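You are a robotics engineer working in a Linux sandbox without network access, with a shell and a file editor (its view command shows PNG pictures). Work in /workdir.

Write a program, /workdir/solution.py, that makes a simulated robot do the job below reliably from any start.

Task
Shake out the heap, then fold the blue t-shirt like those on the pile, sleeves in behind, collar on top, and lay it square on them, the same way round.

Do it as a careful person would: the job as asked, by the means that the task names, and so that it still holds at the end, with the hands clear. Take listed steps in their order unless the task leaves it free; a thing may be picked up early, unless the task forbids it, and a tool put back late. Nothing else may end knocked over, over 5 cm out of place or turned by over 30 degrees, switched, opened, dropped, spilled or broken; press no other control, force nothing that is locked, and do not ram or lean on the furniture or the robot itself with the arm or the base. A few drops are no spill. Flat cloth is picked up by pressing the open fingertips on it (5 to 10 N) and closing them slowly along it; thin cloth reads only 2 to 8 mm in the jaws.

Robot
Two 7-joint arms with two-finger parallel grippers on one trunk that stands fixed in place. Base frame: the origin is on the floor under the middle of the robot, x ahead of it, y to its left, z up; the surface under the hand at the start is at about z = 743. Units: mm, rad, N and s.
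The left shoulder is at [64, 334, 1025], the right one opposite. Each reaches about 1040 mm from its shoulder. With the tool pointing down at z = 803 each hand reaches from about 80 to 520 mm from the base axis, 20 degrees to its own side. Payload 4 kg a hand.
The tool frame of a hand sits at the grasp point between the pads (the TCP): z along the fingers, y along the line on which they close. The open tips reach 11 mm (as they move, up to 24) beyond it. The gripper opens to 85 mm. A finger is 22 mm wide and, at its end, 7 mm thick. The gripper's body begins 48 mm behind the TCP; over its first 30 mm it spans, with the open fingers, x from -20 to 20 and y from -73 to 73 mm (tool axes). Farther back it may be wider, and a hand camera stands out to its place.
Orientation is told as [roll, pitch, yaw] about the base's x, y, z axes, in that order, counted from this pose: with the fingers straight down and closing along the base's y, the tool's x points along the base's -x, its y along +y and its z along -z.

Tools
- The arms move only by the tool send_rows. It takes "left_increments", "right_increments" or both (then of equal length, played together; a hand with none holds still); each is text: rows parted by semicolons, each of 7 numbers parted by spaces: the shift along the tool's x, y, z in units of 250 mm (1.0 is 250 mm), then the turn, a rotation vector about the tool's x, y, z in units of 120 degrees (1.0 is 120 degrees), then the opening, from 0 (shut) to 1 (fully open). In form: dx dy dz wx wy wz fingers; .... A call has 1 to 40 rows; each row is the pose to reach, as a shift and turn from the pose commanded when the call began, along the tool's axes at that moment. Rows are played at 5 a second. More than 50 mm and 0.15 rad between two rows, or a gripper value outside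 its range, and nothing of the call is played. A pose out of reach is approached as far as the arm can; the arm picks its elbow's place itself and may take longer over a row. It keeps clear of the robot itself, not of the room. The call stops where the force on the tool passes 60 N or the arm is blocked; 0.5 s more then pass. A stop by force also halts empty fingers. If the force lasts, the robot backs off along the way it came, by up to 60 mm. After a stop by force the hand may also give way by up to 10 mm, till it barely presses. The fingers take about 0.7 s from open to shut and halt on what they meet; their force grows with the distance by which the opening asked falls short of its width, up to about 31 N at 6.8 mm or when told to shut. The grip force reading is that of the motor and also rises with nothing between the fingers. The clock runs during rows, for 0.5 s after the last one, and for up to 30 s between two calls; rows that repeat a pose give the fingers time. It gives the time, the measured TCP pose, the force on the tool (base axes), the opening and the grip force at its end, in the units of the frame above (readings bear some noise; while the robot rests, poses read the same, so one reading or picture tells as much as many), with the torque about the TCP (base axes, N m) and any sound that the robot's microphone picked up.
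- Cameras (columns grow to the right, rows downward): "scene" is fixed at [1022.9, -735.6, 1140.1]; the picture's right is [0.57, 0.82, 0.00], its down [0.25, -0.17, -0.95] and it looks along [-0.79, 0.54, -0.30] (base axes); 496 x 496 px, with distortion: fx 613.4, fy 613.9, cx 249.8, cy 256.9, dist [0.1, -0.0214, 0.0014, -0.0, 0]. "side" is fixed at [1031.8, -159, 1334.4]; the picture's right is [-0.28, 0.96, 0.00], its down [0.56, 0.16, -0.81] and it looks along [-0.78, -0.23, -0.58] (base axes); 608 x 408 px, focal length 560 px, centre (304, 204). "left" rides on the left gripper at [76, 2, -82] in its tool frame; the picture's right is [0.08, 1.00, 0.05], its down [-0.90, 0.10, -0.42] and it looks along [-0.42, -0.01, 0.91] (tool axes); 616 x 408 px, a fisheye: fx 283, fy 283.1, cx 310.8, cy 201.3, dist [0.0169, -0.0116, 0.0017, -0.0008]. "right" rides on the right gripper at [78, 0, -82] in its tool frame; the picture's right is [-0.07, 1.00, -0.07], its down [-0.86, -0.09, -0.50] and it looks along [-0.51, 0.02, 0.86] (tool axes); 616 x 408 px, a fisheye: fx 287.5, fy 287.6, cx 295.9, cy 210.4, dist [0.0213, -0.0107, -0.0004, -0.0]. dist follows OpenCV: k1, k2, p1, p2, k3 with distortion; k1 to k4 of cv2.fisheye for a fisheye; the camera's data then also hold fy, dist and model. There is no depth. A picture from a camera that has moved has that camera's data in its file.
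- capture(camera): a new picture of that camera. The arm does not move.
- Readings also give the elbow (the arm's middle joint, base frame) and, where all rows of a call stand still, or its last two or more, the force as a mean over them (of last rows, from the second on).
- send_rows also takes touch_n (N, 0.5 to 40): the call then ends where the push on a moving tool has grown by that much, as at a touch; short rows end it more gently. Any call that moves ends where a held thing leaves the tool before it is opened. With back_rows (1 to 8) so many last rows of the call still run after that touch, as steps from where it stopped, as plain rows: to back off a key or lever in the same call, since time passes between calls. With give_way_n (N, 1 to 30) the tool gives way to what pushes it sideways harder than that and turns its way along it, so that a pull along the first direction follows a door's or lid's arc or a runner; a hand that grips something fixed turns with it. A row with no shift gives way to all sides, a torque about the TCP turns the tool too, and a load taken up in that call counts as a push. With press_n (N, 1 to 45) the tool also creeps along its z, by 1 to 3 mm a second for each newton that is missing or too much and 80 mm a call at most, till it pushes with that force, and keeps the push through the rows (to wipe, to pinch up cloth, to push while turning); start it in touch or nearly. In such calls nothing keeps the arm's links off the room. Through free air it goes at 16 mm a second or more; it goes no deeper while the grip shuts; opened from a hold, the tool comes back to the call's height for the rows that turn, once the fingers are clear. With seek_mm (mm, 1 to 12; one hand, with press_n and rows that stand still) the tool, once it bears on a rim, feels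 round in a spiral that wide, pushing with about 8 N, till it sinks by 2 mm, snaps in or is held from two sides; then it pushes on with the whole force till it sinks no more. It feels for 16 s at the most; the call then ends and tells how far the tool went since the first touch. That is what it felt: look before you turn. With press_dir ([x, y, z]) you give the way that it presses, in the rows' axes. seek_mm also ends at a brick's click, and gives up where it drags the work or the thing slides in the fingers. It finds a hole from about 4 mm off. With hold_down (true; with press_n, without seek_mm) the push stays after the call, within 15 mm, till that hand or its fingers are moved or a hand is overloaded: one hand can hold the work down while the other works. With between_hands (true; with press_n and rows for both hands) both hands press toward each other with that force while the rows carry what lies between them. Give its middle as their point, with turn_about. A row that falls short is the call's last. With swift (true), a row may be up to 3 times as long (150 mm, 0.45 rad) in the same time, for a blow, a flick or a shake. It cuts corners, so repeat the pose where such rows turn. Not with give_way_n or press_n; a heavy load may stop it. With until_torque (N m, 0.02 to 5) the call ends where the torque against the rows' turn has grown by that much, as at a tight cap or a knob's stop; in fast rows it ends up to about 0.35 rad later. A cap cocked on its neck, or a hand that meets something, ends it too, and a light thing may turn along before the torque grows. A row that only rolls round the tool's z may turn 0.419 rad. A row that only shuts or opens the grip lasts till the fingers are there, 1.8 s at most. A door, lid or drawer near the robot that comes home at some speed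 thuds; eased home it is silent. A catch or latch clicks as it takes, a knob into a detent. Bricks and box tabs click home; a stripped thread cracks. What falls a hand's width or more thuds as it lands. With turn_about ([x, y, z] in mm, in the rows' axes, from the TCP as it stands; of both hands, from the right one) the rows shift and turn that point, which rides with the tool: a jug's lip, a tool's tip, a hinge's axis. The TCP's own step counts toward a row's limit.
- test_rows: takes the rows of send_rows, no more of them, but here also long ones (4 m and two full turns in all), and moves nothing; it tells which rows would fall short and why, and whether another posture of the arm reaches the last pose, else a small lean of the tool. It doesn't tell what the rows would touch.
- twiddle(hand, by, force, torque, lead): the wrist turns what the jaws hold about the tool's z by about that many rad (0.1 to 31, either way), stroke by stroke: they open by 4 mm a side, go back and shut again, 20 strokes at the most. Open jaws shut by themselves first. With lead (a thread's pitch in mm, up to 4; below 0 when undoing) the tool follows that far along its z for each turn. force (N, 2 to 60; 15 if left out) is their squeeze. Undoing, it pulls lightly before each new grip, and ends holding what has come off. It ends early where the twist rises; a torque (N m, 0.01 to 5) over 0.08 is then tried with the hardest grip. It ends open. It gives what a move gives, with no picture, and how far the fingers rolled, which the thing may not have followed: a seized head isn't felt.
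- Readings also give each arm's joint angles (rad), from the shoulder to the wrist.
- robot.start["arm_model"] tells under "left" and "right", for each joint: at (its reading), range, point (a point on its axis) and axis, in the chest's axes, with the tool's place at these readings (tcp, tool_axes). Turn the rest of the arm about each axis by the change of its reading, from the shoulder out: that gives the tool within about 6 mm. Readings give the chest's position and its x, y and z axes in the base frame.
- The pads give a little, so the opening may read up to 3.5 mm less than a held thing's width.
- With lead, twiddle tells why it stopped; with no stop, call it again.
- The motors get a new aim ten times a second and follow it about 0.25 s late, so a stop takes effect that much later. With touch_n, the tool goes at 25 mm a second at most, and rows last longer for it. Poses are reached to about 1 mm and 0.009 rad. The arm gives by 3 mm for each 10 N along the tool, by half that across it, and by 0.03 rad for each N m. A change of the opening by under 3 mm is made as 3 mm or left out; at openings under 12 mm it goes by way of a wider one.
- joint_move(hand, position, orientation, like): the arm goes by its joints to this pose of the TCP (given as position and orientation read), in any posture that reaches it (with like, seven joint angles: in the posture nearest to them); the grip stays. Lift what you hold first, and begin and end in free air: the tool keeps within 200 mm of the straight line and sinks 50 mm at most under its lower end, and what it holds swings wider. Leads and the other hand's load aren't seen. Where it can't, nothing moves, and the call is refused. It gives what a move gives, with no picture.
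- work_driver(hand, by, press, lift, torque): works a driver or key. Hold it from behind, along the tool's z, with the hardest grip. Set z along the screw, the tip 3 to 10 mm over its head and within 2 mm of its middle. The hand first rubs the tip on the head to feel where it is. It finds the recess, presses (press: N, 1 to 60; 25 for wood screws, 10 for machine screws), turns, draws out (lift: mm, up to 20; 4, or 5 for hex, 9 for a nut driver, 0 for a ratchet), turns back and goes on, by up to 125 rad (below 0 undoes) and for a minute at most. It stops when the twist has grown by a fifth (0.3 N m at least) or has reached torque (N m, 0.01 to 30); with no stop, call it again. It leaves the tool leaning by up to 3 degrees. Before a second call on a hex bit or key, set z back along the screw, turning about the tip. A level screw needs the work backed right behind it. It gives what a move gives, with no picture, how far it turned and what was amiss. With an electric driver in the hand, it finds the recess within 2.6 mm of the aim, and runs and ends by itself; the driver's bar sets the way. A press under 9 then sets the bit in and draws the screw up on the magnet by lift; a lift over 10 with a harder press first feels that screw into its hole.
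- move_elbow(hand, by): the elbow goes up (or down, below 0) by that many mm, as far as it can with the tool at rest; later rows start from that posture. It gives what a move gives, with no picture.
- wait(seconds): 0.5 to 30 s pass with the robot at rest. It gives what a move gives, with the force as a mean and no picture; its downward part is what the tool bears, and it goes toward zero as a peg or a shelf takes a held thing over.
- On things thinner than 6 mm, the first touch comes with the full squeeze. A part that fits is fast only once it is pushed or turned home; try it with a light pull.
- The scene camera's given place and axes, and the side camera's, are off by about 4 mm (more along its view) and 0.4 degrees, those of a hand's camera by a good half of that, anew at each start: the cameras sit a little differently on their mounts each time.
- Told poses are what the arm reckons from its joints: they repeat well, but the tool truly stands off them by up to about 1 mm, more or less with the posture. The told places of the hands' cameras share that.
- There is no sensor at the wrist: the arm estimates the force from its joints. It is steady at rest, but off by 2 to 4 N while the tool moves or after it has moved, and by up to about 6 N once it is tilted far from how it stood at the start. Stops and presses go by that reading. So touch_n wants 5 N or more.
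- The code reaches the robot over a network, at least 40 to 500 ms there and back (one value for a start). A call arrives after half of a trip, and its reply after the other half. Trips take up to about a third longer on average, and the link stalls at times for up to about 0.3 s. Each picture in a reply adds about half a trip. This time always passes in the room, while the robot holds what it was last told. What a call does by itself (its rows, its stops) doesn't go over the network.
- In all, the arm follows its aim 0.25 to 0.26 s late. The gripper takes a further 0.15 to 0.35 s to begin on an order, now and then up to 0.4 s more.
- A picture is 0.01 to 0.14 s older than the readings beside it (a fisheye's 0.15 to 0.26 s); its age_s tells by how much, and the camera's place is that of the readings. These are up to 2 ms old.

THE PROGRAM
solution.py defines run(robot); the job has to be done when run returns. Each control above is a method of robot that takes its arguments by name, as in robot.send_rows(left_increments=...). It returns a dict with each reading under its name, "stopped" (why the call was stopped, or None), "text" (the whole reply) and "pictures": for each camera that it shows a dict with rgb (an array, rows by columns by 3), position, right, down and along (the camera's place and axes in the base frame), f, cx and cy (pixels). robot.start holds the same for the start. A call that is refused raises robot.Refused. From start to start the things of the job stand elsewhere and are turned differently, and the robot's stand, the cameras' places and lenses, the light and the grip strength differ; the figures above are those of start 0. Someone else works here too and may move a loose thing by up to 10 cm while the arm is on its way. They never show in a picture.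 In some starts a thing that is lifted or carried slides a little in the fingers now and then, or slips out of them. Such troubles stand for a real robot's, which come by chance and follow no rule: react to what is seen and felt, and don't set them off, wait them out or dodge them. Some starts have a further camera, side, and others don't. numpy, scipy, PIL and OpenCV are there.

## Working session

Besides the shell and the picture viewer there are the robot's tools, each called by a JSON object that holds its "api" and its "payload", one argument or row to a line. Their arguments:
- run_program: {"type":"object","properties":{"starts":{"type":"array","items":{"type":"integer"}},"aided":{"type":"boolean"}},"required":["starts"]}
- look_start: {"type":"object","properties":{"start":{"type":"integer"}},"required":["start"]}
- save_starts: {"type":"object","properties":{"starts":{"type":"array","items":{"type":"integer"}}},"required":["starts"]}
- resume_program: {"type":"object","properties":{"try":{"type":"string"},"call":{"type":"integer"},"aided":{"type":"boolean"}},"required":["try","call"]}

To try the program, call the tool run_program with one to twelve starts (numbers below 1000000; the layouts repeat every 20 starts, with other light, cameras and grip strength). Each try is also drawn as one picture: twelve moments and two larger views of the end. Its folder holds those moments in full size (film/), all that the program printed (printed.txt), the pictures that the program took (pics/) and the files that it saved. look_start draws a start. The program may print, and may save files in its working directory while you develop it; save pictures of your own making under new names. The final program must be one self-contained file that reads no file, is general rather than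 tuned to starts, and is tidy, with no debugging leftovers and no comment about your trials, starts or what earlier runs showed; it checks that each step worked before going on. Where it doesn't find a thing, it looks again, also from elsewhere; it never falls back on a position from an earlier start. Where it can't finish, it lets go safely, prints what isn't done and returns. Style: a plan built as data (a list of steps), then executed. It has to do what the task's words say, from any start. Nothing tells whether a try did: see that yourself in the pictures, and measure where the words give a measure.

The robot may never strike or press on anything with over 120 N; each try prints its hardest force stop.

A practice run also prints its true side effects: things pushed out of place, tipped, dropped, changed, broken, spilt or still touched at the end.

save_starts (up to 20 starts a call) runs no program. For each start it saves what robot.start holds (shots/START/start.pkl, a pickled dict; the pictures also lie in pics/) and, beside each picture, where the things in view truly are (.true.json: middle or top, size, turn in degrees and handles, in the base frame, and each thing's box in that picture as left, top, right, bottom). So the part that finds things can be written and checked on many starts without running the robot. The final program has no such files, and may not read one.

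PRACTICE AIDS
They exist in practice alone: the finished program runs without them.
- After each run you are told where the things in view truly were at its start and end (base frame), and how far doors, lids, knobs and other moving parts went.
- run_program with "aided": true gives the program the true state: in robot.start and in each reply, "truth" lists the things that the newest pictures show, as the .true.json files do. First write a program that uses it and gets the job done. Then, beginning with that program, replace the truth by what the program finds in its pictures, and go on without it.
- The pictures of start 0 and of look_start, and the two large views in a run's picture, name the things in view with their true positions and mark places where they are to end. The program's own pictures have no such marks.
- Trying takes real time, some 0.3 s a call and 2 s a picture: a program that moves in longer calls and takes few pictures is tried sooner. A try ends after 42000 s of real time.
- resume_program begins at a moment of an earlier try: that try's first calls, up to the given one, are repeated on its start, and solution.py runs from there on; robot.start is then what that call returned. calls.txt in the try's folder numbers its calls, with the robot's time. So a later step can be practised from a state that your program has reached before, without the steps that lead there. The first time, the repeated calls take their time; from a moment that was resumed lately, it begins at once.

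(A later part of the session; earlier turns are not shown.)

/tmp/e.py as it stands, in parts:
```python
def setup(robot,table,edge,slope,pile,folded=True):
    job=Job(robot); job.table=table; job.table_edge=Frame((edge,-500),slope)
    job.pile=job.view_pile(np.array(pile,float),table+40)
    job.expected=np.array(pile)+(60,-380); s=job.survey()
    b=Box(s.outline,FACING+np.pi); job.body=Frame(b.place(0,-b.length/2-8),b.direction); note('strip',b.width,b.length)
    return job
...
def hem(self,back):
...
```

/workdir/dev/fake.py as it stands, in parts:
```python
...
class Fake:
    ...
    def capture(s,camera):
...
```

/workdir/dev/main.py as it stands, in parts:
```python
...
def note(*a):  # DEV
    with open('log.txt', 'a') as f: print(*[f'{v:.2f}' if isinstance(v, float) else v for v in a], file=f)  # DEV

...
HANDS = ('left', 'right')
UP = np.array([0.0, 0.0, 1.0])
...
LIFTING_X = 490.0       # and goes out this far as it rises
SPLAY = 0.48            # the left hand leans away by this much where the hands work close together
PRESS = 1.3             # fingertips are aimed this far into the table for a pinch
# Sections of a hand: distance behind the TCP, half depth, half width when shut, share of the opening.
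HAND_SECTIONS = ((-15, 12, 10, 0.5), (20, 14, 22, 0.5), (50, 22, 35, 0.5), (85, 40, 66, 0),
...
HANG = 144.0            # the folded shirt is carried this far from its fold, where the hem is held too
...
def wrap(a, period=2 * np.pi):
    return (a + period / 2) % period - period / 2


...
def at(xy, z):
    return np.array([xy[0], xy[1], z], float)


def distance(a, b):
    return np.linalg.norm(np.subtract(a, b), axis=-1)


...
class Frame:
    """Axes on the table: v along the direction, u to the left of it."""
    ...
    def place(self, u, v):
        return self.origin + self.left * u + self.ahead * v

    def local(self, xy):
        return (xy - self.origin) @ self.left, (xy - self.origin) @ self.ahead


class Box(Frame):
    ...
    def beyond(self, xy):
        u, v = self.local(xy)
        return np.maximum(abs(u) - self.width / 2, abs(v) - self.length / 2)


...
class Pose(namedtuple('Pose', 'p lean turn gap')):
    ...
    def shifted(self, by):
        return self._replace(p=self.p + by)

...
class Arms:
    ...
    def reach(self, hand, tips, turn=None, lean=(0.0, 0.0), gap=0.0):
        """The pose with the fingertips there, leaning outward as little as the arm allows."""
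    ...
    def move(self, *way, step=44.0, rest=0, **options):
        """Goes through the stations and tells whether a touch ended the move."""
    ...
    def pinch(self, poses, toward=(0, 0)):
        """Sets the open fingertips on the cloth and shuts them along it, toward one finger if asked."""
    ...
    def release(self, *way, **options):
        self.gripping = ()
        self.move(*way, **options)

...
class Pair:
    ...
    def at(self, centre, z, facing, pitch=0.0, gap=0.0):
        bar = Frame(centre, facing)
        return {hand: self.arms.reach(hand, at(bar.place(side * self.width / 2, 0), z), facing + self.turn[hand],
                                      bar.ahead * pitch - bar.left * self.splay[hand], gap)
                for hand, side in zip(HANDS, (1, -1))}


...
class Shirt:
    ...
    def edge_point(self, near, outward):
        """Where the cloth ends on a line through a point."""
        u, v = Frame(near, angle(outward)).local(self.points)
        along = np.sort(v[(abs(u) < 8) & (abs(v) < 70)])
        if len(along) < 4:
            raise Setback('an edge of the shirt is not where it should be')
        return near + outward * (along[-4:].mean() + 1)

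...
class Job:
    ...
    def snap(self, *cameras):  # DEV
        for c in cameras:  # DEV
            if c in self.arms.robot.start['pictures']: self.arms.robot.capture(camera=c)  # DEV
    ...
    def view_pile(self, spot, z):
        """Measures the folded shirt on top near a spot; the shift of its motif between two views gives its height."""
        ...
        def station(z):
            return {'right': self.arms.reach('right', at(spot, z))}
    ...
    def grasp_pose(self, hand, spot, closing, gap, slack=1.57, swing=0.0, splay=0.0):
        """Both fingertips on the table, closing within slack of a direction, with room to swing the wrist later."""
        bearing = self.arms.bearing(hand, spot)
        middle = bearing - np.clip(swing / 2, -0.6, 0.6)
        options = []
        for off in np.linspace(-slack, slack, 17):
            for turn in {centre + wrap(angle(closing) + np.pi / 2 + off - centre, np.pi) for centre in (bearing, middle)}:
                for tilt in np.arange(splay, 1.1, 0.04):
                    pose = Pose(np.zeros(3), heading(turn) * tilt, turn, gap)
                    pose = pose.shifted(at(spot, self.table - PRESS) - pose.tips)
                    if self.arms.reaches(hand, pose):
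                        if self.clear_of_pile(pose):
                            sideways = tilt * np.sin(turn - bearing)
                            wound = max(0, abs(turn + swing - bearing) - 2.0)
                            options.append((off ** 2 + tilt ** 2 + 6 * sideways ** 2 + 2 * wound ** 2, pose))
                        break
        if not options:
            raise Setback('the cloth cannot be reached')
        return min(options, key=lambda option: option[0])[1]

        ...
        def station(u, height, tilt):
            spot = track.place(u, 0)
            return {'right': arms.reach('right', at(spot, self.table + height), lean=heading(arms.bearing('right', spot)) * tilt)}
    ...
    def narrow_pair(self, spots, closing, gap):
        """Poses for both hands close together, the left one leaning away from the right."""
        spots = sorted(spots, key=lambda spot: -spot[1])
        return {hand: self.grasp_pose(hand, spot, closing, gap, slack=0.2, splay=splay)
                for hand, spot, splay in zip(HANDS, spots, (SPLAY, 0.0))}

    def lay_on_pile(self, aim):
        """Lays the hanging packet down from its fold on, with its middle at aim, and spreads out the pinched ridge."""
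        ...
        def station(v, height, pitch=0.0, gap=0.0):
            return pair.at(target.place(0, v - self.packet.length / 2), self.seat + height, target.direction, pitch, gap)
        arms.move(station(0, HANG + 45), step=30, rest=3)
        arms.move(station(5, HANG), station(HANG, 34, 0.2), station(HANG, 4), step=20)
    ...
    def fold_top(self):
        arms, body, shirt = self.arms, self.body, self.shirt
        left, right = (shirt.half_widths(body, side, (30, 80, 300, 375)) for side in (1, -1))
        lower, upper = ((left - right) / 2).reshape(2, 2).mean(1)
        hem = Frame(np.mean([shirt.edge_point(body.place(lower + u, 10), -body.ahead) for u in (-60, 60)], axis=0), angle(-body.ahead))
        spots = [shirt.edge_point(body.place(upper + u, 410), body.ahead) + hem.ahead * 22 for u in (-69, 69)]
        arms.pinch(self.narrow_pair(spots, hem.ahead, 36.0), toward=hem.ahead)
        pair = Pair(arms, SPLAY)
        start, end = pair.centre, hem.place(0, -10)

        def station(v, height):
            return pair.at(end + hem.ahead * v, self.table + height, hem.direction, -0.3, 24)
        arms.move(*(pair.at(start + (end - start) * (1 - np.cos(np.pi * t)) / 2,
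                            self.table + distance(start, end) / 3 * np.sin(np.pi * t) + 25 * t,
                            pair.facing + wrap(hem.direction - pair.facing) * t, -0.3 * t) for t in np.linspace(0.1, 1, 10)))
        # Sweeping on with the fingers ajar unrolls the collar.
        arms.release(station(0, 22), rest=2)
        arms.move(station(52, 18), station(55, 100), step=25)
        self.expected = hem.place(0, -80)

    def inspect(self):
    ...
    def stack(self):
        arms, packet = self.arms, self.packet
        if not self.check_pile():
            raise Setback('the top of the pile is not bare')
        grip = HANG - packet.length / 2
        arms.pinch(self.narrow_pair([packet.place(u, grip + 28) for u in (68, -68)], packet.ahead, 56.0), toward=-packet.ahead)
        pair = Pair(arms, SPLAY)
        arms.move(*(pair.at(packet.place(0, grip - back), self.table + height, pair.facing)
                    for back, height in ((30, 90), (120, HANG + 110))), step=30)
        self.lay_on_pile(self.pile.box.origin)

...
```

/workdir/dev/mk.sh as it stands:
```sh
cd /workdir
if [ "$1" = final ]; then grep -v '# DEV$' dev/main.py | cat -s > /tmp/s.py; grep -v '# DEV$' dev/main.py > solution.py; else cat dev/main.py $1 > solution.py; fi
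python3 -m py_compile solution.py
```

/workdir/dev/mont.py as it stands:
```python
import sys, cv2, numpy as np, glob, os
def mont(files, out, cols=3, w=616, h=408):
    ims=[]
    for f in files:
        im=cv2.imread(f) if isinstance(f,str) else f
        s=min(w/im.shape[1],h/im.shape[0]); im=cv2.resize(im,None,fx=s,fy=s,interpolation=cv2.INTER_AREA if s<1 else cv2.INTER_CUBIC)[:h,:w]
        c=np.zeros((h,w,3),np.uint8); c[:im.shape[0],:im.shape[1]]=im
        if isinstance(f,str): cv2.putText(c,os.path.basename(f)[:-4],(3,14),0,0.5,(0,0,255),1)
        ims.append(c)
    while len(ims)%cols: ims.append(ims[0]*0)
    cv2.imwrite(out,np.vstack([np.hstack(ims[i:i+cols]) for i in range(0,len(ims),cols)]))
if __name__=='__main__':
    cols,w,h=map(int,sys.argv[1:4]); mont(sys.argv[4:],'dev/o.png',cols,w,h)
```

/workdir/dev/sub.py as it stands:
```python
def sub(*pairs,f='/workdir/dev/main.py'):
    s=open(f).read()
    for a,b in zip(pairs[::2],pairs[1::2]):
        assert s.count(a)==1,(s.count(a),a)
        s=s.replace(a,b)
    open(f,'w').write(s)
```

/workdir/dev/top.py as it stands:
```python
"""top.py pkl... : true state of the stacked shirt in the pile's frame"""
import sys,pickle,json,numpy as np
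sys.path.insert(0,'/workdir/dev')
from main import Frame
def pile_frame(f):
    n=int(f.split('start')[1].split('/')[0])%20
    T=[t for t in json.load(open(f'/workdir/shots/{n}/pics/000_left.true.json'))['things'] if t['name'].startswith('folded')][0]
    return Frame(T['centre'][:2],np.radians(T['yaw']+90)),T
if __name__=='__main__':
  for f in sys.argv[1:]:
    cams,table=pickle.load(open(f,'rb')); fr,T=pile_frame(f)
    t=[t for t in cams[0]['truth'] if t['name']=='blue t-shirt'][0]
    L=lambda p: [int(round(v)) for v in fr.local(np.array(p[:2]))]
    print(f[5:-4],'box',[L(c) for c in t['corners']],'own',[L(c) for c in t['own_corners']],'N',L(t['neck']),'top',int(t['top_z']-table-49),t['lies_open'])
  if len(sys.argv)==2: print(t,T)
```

View /workdir/dev/o.png

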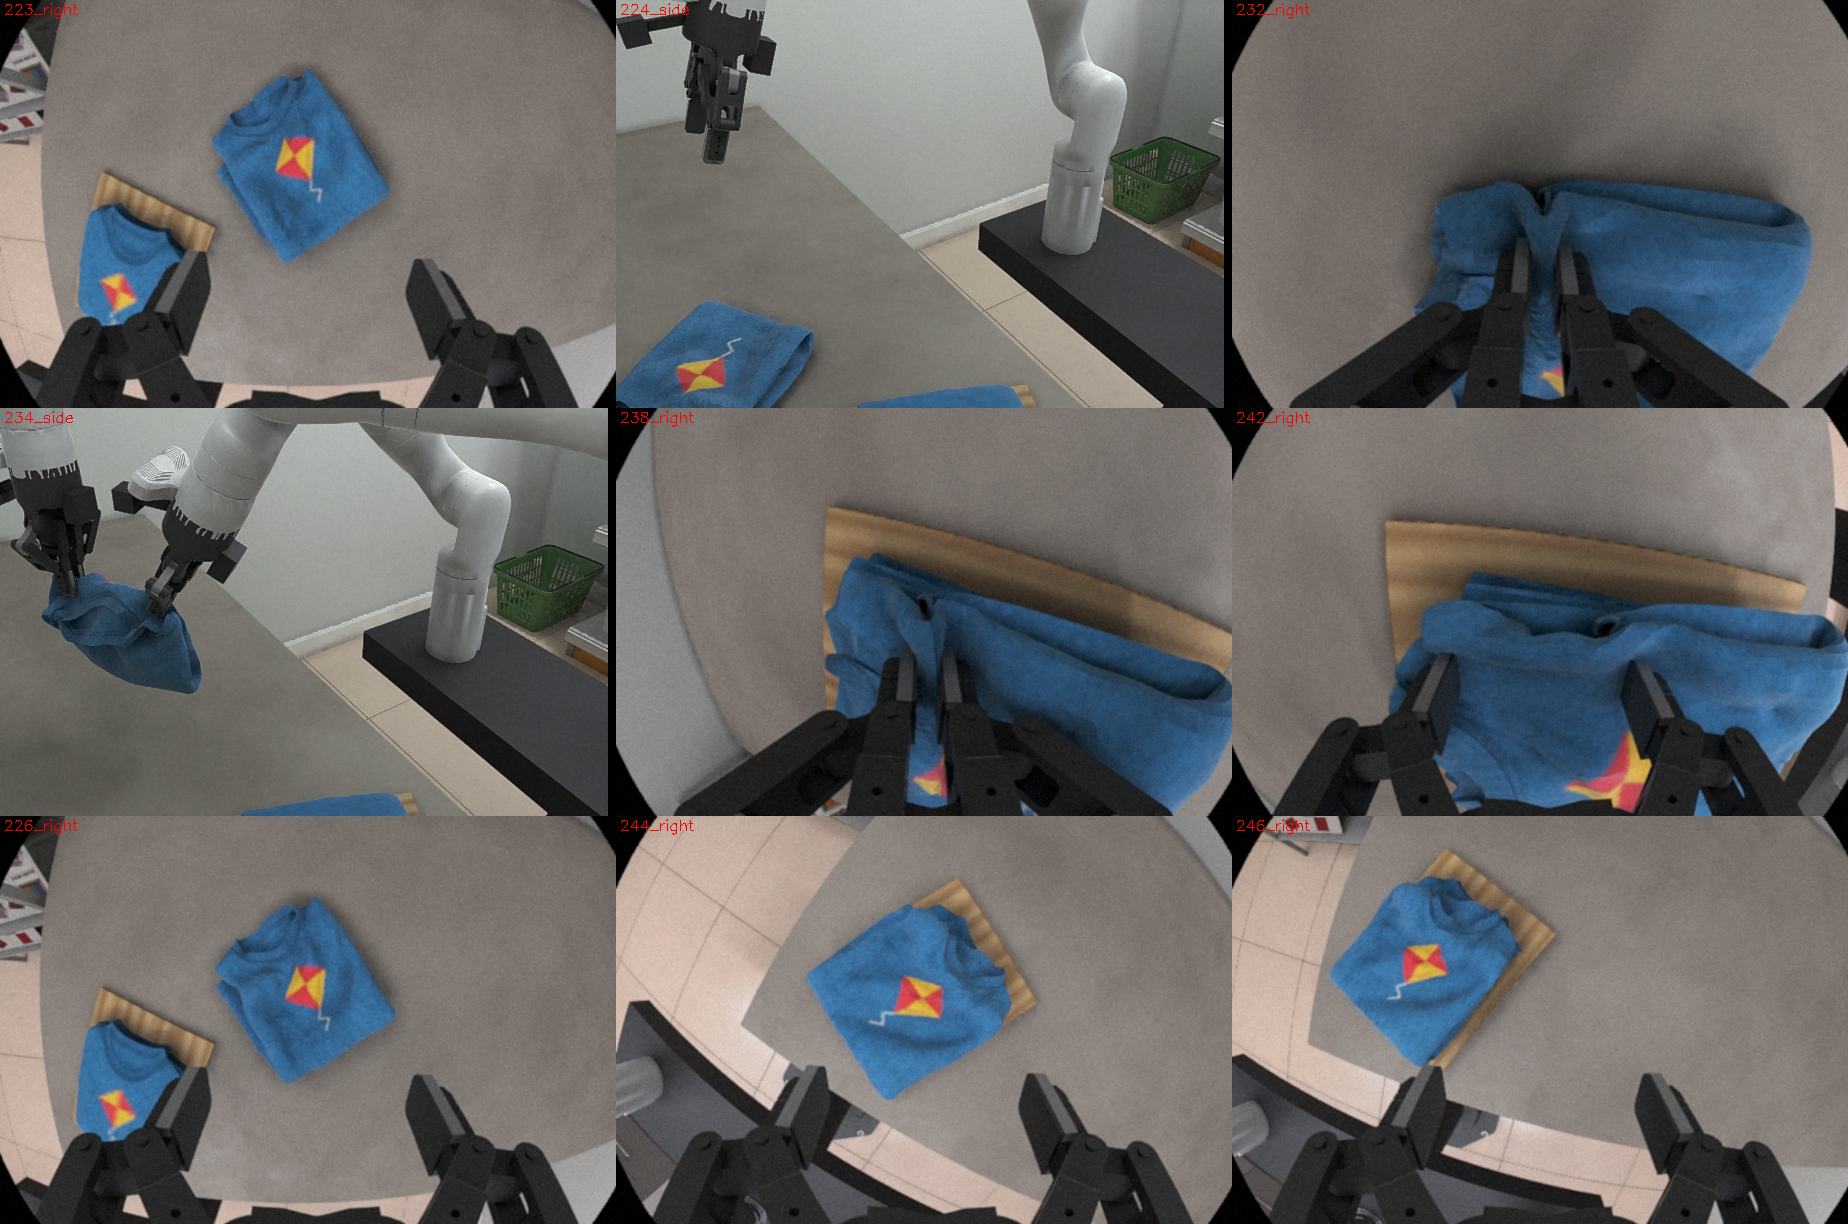

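```bash
cd /workdir/dev; cp main.py main_027.py; python3 - <<'E'
from sub import sub
sub("""        arms.move(station(0, HANG + 45), step=30, rest=3)
        arms.move(station(5, HANG), station(HANG, 34, 0.2), station(HANG, 4), step=20)
        arms.release(*(station(HANG + gap / 2, 4, gap=gap) for gap in np.linspace(10, 80, 8)), rest=2)
        arms.move(station(HANG + 40, 120, gap=80), step=25)
""","""        arms.move(station(0, HANG + 45), step=30, rest=3)
        # The fingers point ahead as they land, so that the collar is not tucked under.
        arms.move(station(5, HANG), station(HANG - 35, 62, 0.6), station(HANG + 4, 38, 0.6), station(HANG - 4, 9, 0.6), step=20)
        self.stage('laid')  # DEV
        arms.move(station(HANG, 3), step=20)
        arms.release(*(station(HANG + gap / 2, 3, gap=gap) for gap in np.linspace(10, 76, 8)), rest=2)
        self.stage('opened')  # DEV
        arms.move(station(HANG + 38, 120, gap=76), step=25)
""",
"""    def keep(self, name, pictures):  # DEV
""","""    def stage(self, tag):  # DEV
        for c in HANDS: r = self.arms.robot.capture(camera=c)  # DEV
        for t in r.get('truth') or []:  # DEV
            if t['name'] == 'blue t-shirt': note('  T', tag, [[int(v) for v in (*self.pile.box.local(np.array(c[:2])), c[2] - self.seat)] for c in t['own_corners'][:2] + [t['neck'], self.arms.pose['right'].tips]], t['top_z'] - self.seat)  # DEV
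    def keep(self, name, pictures):  # DEV
""")
E
cat > x6.py <<'E'
def run(robot):
    self=job=setup(robot,743.0,290,0,(521,-49))
    self.seat = 791.5
    job.fold_top()
    try: job.inspect()
    except Setback as e: note(e)
    job.stack()
    arms, box, packet = self.arms, self.pile.box, self.packet
    aim, wanted = box.origin, box.place(*packet.local(self.shirt.motif))
    for k in range(3):
        seen = self.view_pile(box.origin, self.pile.top + 35)
        self.keep('top', self.last_views)
        off = seen.motif - wanted
        note('motif', np.array(box.local(seen.motif)), np.array(box.local(seen.box.origin)), np.array(box.local(box.origin + off)), np.degrees(wrap(seen.box.direction - box.direction, np.pi / 2)), box.beyond(seen.box.points).max())
        if k==2: break
        lying = Frame(box.origin + off, box.direction)
        arms.pinch({hand: arms.reach(hand, at(lying.place(u, HANG + 28 - packet.length / 2), self.seat), box.direction - np.pi / 2,
                                         -box.left * splay, 56.0)
                        for hand, u, splay in zip(HANDS, (68, -68), (SPLAY, 0.0))}, toward=-box.ahead)
        self.lay_on_pile(aim)
E
cd ..; cat dev/h.py dev/x6.py > /tmp/e.py; sh dev/mk.sh /tmp/e.py
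```

```text
(no output)
```

{"api": "resume_program", "payload": {
  "try": "019_start60",
  "call": 165,
  "aided": true
}}

```text
start 60: the program crashed; ended at 379 s after 45 calls; force stops 0; side effects: none; picture: runs/028_start60/film.png
truly, at the start (base frame, mm): blue t-shirt middle [583.0, -372.0, 770.0], its own corners (two of the hem, then the upper outer ends) [[632.0, -416.0, 744.0], [644.0, -325.0, 744.0], [629.0, -288.0, 744.0], [587.0, -466.0, 744.0]], the middle of its top edge [503.0, -310.0, 744.0], 20% lying open; folded blue t-shirt middle [521.0, -49.0, 782.0], turned -111.0 degrees; folded blue t-shirt middle [527.0, -47.0, 761.0], turned -113.0 degrees; pile board middle [525.0, -48.0, 747.0], turned -112.0 degrees
truly, at the end (base frame, mm): blue t-shirt middle [510.0, -31.0, 805.0], its own corners (two of the hem, then the upper outer ends) [[580.0, 19.0, 796.0], [539.0, -105.0, 815.0], [521.0, -162.0, 817.0], [530.0, -63.0, 799.0]], the middle of its top edge [611.0, -57.0, 794.0], 30% lying open; folded blue t-shirt middle [521.0, -49.0, 782.0], turned -111.0 degrees; folded blue t-shirt middle [527.0, -46.0, 761.0], turned -113.0 degrees; pile board middle [525.0, -48.0, 747.0], turned -112.0 degrees
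Traceback (most recent call last):
  File "solution.py", line 1173, in run
    off = seen.motif - wanted
          ^^^^^^^^^^
AttributeError: 'NoneType' object has no attribute 'motif'
```

```bash
cd /workdir; R=runs/028_start60; sed -n '9,$p' $R/log.txt | cut -c1-200; ls $R/pics/*.png | tail -9 | tr '\n' ' '; python3 dev/mont.py 3 616 408 $(ls $R/pics/*.png | tail -9 | sed -n '1p;4,9p')
```

```text
strip 195.27 437.80
  320 R19 l[395, -465, 812] e5 F-0.6 w35.9 J0.4,1.0,0.0 r[471, -580, 812] e2 F0.0 w36.3 J0.0,0.8,-0.4 
  elbows 0.41 0.00 None
  323 R27 l[395, -465, 777] e4 F0.3 w35.9 J0.4,0.9,0.0 r[471, -580, 777] e2 F-1.4 w36.3 J-0.0,0.7,-0.4 
  325 R63 l[410, -455, 742] e5 F4.9 w2.3 J0.4,0.8,0.1 r[486, -570, 742] e6 F11.4 w8.6 J0.0,0.7,-0.5 
  330 R141 l[714, -245, 768] e1 F0.9 w2.0 J0.1,1.0,0.8 r[791, -360, 768] e1 F0.2 w4.7 J0.1,1.4,-1.0 
  332 R169 l[714, -245, 765] e1 F1.1 w24.2 J0.1,1.0,0.8 r[791, -360, 765] e2 F0.0 w24.2 J0.1,1.4,-1.0 
  334 R193 l[760, -215, 843] e1 F-1.7 w24.2 J0.0,1.0,0.9 r[837, -329, 843] e2 F0.1 w24.2 J0.1,1.3,-1.0 
  338 R199 l[465, 293, 1043] e1 F0.5 w85.0 J0.5,1.4,0.1 r[654, -341, 1073] e2 F-0.6 w85.0 J-0.2,1.1,-0.1 
 truth map 2 [[735, -227, 745], [783, -350, 750], [811, -399, 755], [752, -326, 748], [807, -248, 744]] 0.33 782.00
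packet [ 725.2 -328. ] -1.15 226.18 247.48 0.84 [13.3 -1.1]
the folded shirt is not the size of the others
  340 R202 l[465, 293, 1043] e1 F0.5 w85.0 J0.5,1.4,0.1 r[487, -68, 1073] e3 F-1.3 w85.0 J-0.4,1.0,-0.1 
  342 R204 l[465, 293, 1043] e1 F0.5 w85.0 J0.5,1.4,0.1 r[482, -218, 1073] e2 F-1.1 w85.0 J-0.3,1.0,-0.0 
pile [520.7 -47.2] -19.65 177.12 217.00 780.75 [  3.  -20.9]
  347 R209 l[729, -245, 812] e1 F-0.9 w56.6 J0.3,1.0,0.2 r[803, -359, 812] e2 F-0.6 w55.4 J0.1,1.5,-0.9 
  elbows 0.26 0.08 None
  350 R216 l[729, -245, 777] e0 F-1.0 w56.6 J0.3,0.9,0.2 r[803, -359, 777] e2 F-1.5 w55.8 J0.1,1.4,-0.9 
  354 R303 l[706, -260, 742] e8 F4.6 w8.2 J0.3,0.8,0.2 r[779, -374, 742] e11 F9.8 w10.5 J0.1,1.2,-0.9 
  357 R372 l[605, -325, 997] e0 F0.6 w8.2 J0.3,1.2,0.0 r[678, -439, 997] e1 F-1.6 w10.1 J0.0,1.7,-0.7 
  361 R470 l[427, 58, 980] e3 F0.3 w7.4 J-0.1,1.2,1.6 r[381, -70, 980] e1 F-1.4 w10.1 J0.0,1.2,-2.3 
  365 R564 l[559, 11, 800] e3 F1.9 w7.0 J-1.0,-0.3,2.6 r[513, -117, 800] e4 F7.9 w9.4 J0.8,0.2,-2.7 
  T laid [[82, 20, 9], [-49, 13, 18], [21, 61, 3], [-67, 16, 9]] 43.50
  368 R634 l[563, 10, 794] e6 F4.8 w7.0 J0.1,1.1,1.8 r[517, -118, 794] e10 F17.7 w9.4 J0.2,0.8,-2.1 
  370 R677 l[598, -3, 795] e2 F0.3 w76.0 J0.1,1.1,1.7 r[553, -131, 794] e6 F9.5 w77.2 J0.2,0.9,-2.1 
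  T opened [[81, 32, 4], [-49, 37, 19], [20, 88, 2], [-67, 58, 3]] 40.50
  371 R693 l[598, -3, 912] e57 F1.2 w76.0 J0.1,1.2,1.6 r[553, -131, 912] e58 F-2.5 w76.0 J0.2,1.0,-2.1 clock: 371.4 left_gripper_width: 76.0 left_grasp_force: 0.1 left_joint angles: [0.365, 0.916, 0.1
  373 R694 l[598, -3, 912] e1 F-1.2 w76.0 J0.1,1.3,1.6 r[553, -131, 912] e0 F0.3 w76.0 J0.2,1.1,-2.1 
  378 R697 l[465, 293, 1043] e1 F-1.1 w84.6 J0.7,1.4,0.2 r[487, -68, 1073] e0 F-1.7 w85.0 J-0.3,1.0,-0.1 
  379 R699 l[465, 293, 1043] e1 F-0.5 w84.6 J0.7,1.4,0.2 r[482, -218, 1073] e1 F-1.6 w85.0 J-0.2,1.0,0.0 
 truth top 3 [[580, 19, 796], [539, -105, 815], [521, -162, 817], [530, -63, 799], [611, -57, 794]] 0.30 834.00
runs/028_start60/pics/223_right.png runs/028_start60/pics/225_right.png runs/028_start60/pics/227_right.png runs/028_start60/pics/237_left.png runs/028_start60/pics/238_right.png runs/028_start60/pics/242_left.png runs/028_start60/pics/243_right.png runs/028_start60/pics/247_right.png runs/028_start60/pics/249_right.png 
```

View /workdir/dev/o.png

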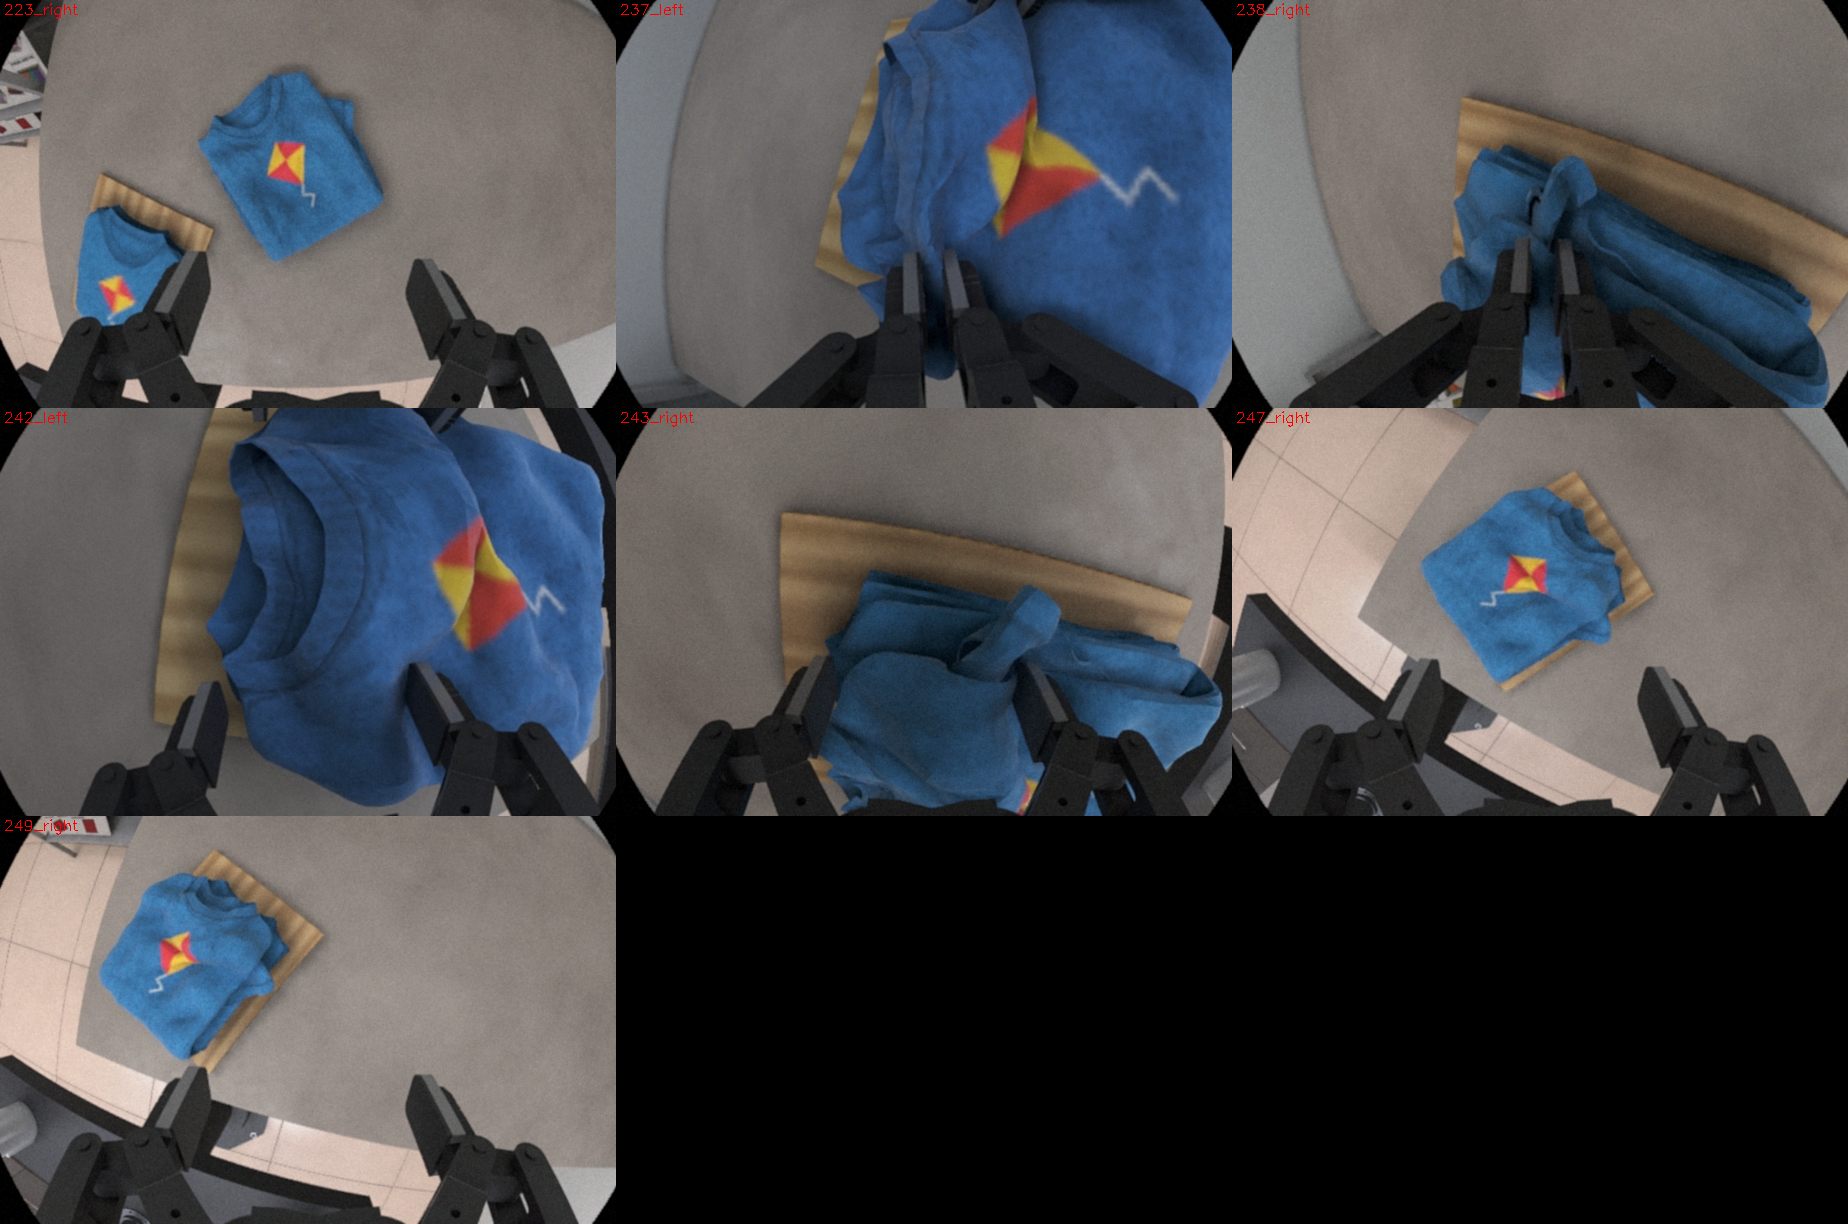

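```bash
cd /workdir; F=""; for d in runs/023_start*; do f=$(ls $d/top*.pkl 2>/dev/null | head -1); F="$F $f"; done; python3 dev/tv.py 4 400 $F runs/027_start60/top03.pkl runs/028_start60/top03.pkl; python3 dev/top.py $F runs/027_start60/top03.pkl runs/028_start60/top03.pkl
```

```text
023_start81/top22 box [[103, -111], [-94, -111], [-75, 71], [88, 74]] own [[33, 56], [-46, 42], [37, -17], [-45, -14]] N [11, 80] top 43 0.26
023_start84/top18 box [[90, -124], [-92, -111], [-74, 59], [90, 52]] own [[52, 57], [-34, 54], [-63, -29], [-15, -6]] N [13, 55] top 48 0.24
023_start85/top21 box [[-96, -211], [-178, -183], [-58, 86], [89, 62]] own [[-136, -74], [-159, -129], [-22, -44], [77, -21]] N [-8, 75] top 35 0.34
023_start88/top20 box [[94, -107], [-89, -104], [-78, 101], [78, 70]] own [[50, 56], [-7, 41], [12, -21], [43, 41]] N [-33, 42] top 64 0.24
023_start89/top17 box [[86, -101], [-101, -99], [-76, 91], [85, 69]] own [[30, 71], [-46, 59], [15, -4], [-28, -14]] N [9, 93] top 48 0.25
023_start92/top18 box [[78, -133], [-91, -81], [-68, 50], [91, 71]] own [[55, 72], [-34, -48], [35, -41], [-33, -38]] N [12, 50] top 55 0.22
023_start96/top17 box [[-96, -107], [-88, 82], [81, 79], [79, -121]] own [[55, 73], [-41, 77], [23, -19], [10, -54]] N [-16, 59] top 43 0.27
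023_start97/top17 box [[-79, -106], [-91, 51], [74, 89], [112, -101]] own [[14, 78], [-43, 57], [36, -19], [-39, -28]] N [6, 78] top 51 0.25
023_start98/top16 box [[71, -45], [-122, -11], [-80, 169], [89, 140]] own [[39, 137], [-36, 134], [17, 68], [-49, 102]] N [0, 147] top 41 0.26
027_start60/top03 box [[-94, -108], [-86, 86], [106, 51], [102, -113]] own [[77, 47], [-45, 37], [28, 29], [-23, -1]] N [7, 91] top 41 0.29
028_start60/top03 box [[-74, -113], [-67, 85], [104, 80], [112, -118]] own [[85, 31], [-46, 37], [-105, 40], [-10, 13]] N [25, 87] top 42 0.3
```

View /workdir/dev/o.png

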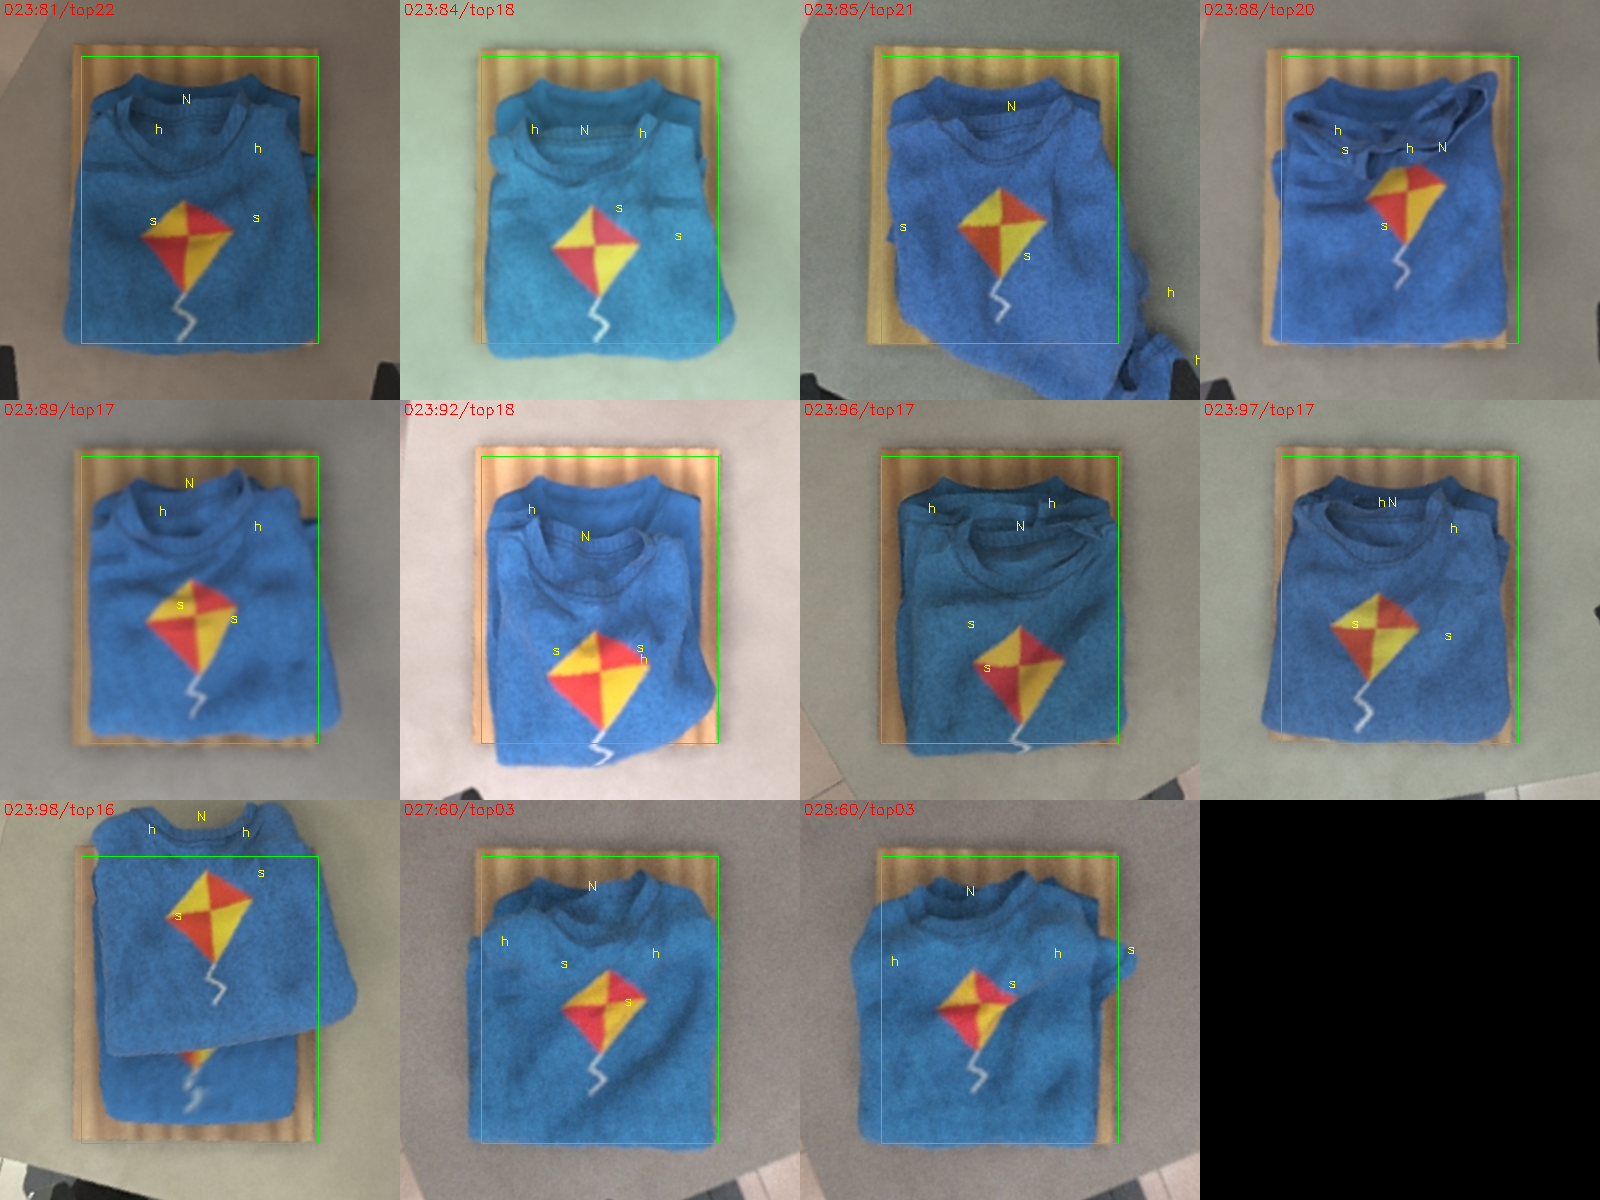

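```bash
cd /workdir; python3 - <<'E'
import re,glob,numpy as np
rows=[]
for f in sorted(glob.glob('runs/023*/log.txt')+glob.glob('runs/019*/log.txt')):
    L=open(f).read().split('\n')
    table=[float(l.split()[1]) for l in L if l.startswith('table')]
    if not table: continue
    table=table[0]
    for i,l in enumerate(L):
        if l.startswith('pair'):
            t=[float(x) for x in re.findall(r'\(([\d.]+) ',l)]
            for m in L[i+1:i+9]:
                g=re.findall(r'([lr])\[(-?\d+), (-?\d+), (\d+)\] e(\d+) F(-?[\d.]+) w([\d.]+)',m)
                if len(g)==2 and int(g[0][3])<table+2:
                    for k in (0,1): rows.append((k,t[k],float(g[k][5]),float(g[k][6]),int(g[k][4])))
                    break
R=np.array(rows)
for k in (0,1):
    for a,b in ((0,.1),(.1,.3),(.3,.5),(.5,.7),(.7,1.2)):
        s=R[(R[:,0]==k)&(R[:,1]>=a)&(R[:,1]<b)]
        if len(s): print('LR'[k],a,b,len(s),'F',np.percentile(s[:,2],[10,50,90]).round(1),'w',np.percentile(s[:,3],[10,50,90]).round(1),'e',np.median(s[:,4]))
E
grep -E 'l\[.*74[12]\]' runs/026*/log.txt runs/025*/log.txt runs/024*/log.txt| cut -c1-200
```

```text
L 0 0.1 2 F [1.9 3.3 4.7] w [2.9 3.4 3.8] e 3.5
L 0.1 0.3 25 F [2.5 3.6 4.6] w [2.1 4.  5.1] e 3.0
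L 0.3 0.5 64 F [1.6 3.6 5.5] w [2.3 3.4 4.8] e 3.0
L 0.5 0.7 38 F [1.6 3.2 4.8] w [1.8 3.2 5.1] e 3.0
L 0.7 1.2 25 F [1.8 3.5 5.2] w [2.8 4.  6. ] e 3.0
R 0 0.1 103 F [ 3.4  6.6 10.8] w [2.9 4.  5.6] e 4.0
R 0.1 0.3 49 F [2.2 4.6 6.6] w [2.8 4.  6.4] e 4.0
R 0.3 0.5 2 F [4.1 4.9 5.7] w [3. 4. 5.] e 4.5
runs/026_start60/log.txt:  326 R44 l[409, -455, 742] e6 F4.4 w2.7 J0.4,0.8,0.1 r[486, -570, 742] e6 F9.9 w5.5 J-0.0,0.7,-0.5 
runs/026_start60/log.txt:  349 R229 l[689, -259, 742] e9 F7.3 w7.4 J0.3,0.8,0.2 r[766, -372, 742] e10 F8.2 w9.0 J0.1,1.2,-0.9 
runs/025_start60/log.txt:  326 R48 l[403, -460, 742] e5 F4.6 w0.0 J0.4,0.8,0.1 r[481, -574, 742] e6 F10.5 w5.9 J-0.0,0.7,-0.4 
runs/024_start60/log.txt:  329 R1513 l[405, -459, 742] e5 F3.8 w2.7 J0.4,0.8,0.1 r[482, -573, 742] e6 F8.8 w5.9 J-0.0,0.7,-0.4 
```

```bash
cd /workdir/dev; python3 - <<'E'
from sub import sub
sub("""SPLAY = 0.48            # the left hand leans away by this much where the hands work close together
PRESS = 1.3             # fingertips are aimed this far into the table for a pinch
""","""SPLAY = 0.55            # the left hand leans away by this much where the hands work close together,
NARROW = (60, -68)      # and they stand this far to the left of the cloth's middle
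PRESS = {'left': 2.2, 'right': 1.3}     # fingertips are aimed this far into the table for a pinch
""",
"at(spot, self.table - PRESS) - pose.tips","at(spot, self.table - PRESS[hand]) - pose.tips",
"""        spots = sorted(spots, key=lambda spot: -spot[1])
""","",
"""            return pair.at(target.place(0, v - self.packet.length / 2), self.seat + height, target.direction, pitch, gap)
""","""            poses = pair.at(target.place(np.mean(NARROW), v - self.packet.length / 2), self.seat + height, target.direction, pitch, gap)
            return {hand: pose.shifted(UP * -2 * PRESS[hand]) for hand, pose in poses.items()}
""",
"""        arms.move(station(0, HANG + 45), step=30, rest=3)
        # The fingers point ahead as they land, so that the collar is not tucked under.
        arms.move(station(5, HANG), station(HANG - 35, 62, 0.6), station(HANG + 4, 38, 0.6), station(HANG - 4, 9, 0.6), step=20)
        self.stage('laid')  # DEV
        arms.move(station(HANG, 3), step=20)
        arms.release(*(station(HANG + gap / 2, 3, gap=gap) for gap in np.linspace(10, 76, 8)), rest=2)
""","""        arms.move(station(-5, HANG + 48), step=30, rest=3)
        # The fingers point ahead and step back as they land, so that the collar is not tucked under.
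        arms.move(station(0, HANG + 3), station(HANG - 40, 65, 0.3), station(HANG - 3, 38, 0.3), station(HANG - 16, 12, 0.3), step=20, rest=1)
        self.stage('laid')  # DEV
        arms.move(station(HANG, 12), station(HANG, 6), step=20)
        arms.release(*(station(HANG + gap / 2, 6, gap=gap) for gap in np.linspace(10, 76, 8)), rest=2)
""",
"""        spots = [shirt.edge_point(body.place(upper + u, 410), body.ahead) + hem.ahead * 22 for u in (-69, 69)]
""","""        spots = [shirt.edge_point(body.place(upper - u, 410), body.ahead) + hem.ahead * 22 for u in NARROW]
""",
"""        start, end = pair.centre, hem.place(0, -10)

        def station(v, height):
            return pair.at(end + hem.ahead * v, self.table + height, hem.direction, -0.3, 24)
        arms.move(*(pair.at(start + (end - start) * (1 - np.cos(np.pi * t)) / 2,
                            self.table + distance(start, end) / 3 * np.sin(np.pi * t) + 25 * t,
                            pair.facing + wrap(hem.direction - pair.facing) * t, -0.3 * t) for t in np.linspace(0.1, 1, 10)))
        # Sweeping on with the fingers ajar unrolls the collar.
        arms.release(station(0, 22), rest=2)
        arms.move(station(52, 18), station(55, 100), step=25)
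""","""        start, end = pair.centre, hem.place(np.mean(NARROW), -10)

        def station(share, height, beyond=0.0, gap=0.0):
            return pair.at(start + (end - start) * share + hem.ahead * beyond, self.table + height,
                           pair.facing + wrap(hem.direction - pair.facing) * share, -0.3 * share, gap)
        # A low arc leaves the sleeves no room to fall open; sweeping on with open fingers unrolls the collar.
        arms.move(station(0.04, 38), station(0.16, 72), station(0.32, 85), station(0.55, 78), station(0.8, 55), station(1, 26), step=30)
        arms.release(station(1, 22, 30, 60), rest=2)
        self.stage('folded')  # DEV
        arms.move(station(1, 22, 62, 60), station(1, 100, 62, 60), step=25)
""",
"for u in (68, -68)], packet.ahead","for u in NARROW], packet.ahead",
"pair.at(packet.place(0, grip - back),","pair.at(pair.centre - packet.ahead * back,",
"zip(HANDS, (68, -68), (SPLAY, 0.0))","zip(HANDS, NARROW, (SPLAY, 0.0))")
E
cat > x6.py <<'E'
def run(robot):
    self=job=setup(robot,743.0,290,0,(521,-49))
    self.seat = 791.5
    job.fold_top()
    try: job.inspect()
    except Setback as e: note(e)
    job.stack()
    seen = self.view_pile(self.pile.box.origin, self.pile.top + 35)
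    self.keep('top', self.last_views); self.snap('scene')
E
cd ..; cat dev/h.py dev/x6.py > /tmp/e.py; sh dev/mk.sh /tmp/e.py
```

```text
(no output)
```

{"api": "resume_program", "payload": {
  "try": "019_start60",
  "call": 165,
  "aided": true
}}

```text
start 60: the program crashed; ended at 330 s after 17 calls; force stops 0; side effects: none; picture: runs/029_start60/film.png
truly, at the start (base frame, mm): blue t-shirt middle [583.0, -372.0, 770.0], its own corners (two of the hem, then the upper outer ends) [[632.0, -416.0, 744.0], [644.0, -325.0, 744.0], [629.0, -288.0, 744.0], [587.0, -466.0, 744.0]], the middle of its top edge [503.0, -310.0, 744.0], 20% lying open; folded blue t-shirt middle [521.0, -49.0, 782.0], turned -111.0 degrees; folded blue t-shirt middle [527.0, -47.0, 761.0], turned -113.0 degrees; pile board middle [525.0, -48.0, 747.0], turned -112.0 degrees
truly, at the end (base frame, mm): blue t-shirt middle [573.0, -424.0, 752.0], its own corners (two of the hem, then the upper outer ends) [[732.0, -245.0, 753.0], [764.0, -344.0, 763.0], [464.0, -464.0, 773.0], [518.0, -482.0, 766.0]], the middle of its top edge [418.0, -530.0, 749.0], 53% lying open; folded blue t-shirt middle [521.0, -49.0, 782.0], turned -111.0 degrees; folded blue t-shirt middle [527.0, -47.0, 761.0], turned -113.0 degrees; pile board middle [525.0, -48.0, 747.0], turned -112.0 degrees
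Traceback (most recent call last):
  File "solution.py", line 1165, in run
    job.fold_top()
    ~~~~~~~~~~~~^^
  File "solution.py", line 1022, in fold_top
    arms.pinch(self.narrow_pair(spots, hem.ahead, 36.0), toward=hem.ahead)
    ~~~~~~~~~~^^^^^^^^^^^^^^^^^^^^^^^^^^^^^^^^^^^^^^^^^^^^^^^^^^^^^^^^^^^^
  File "solution.py", line 320, in pinch
    raise Slip('the fingers missed the cloth')
<run_path>.Slip: the fingers missed the cloth
```

{"api": "resume_program", "payload": {
  "try": "019_start60",
  "call": 165,
  "aided": true
}}

```text
start 60: the program ran to its end; ended at 380 s after 46 calls; force stops 0; side effects: none; picture: runs/030_start60/film.png
truly, at the start (base frame, mm): blue t-shirt middle [583.0, -372.0, 770.0], its own corners (two of the hem, then the upper outer ends) [[632.0, -416.0, 744.0], [644.0, -325.0, 744.0], [629.0, -288.0, 744.0], [587.0, -466.0, 744.0]], the middle of its top edge [503.0, -310.0, 744.0], 20% lying open; folded blue t-shirt middle [521.0, -49.0, 782.0], turned -111.0 degrees; folded blue t-shirt middle [527.0, -47.0, 761.0], turned -113.0 degrees; pile board middle [525.0, -48.0, 747.0], turned -112.0 degrees
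truly, at the end (base frame, mm): blue t-shirt middle [501.0, -37.0, 806.0], its own corners (two of the hem, then the upper outer ends) [[593.0, -2.0, 798.0], [550.0, -112.0, 805.0], [563.0, -25.0, 801.0], [497.0, -54.0, 801.0]], the middle of its top edge [574.0, -59.0, 796.0], 27% lying open; folded blue t-shirt middle [521.0, -49.0, 782.0], turned -111.0 degrees; folded blue t-shirt middle [527.0, -47.0, 761.0], turned -113.0 degrees; pile board middle [525.0, -48.0, 747.0], turned -112.0 degrees
```

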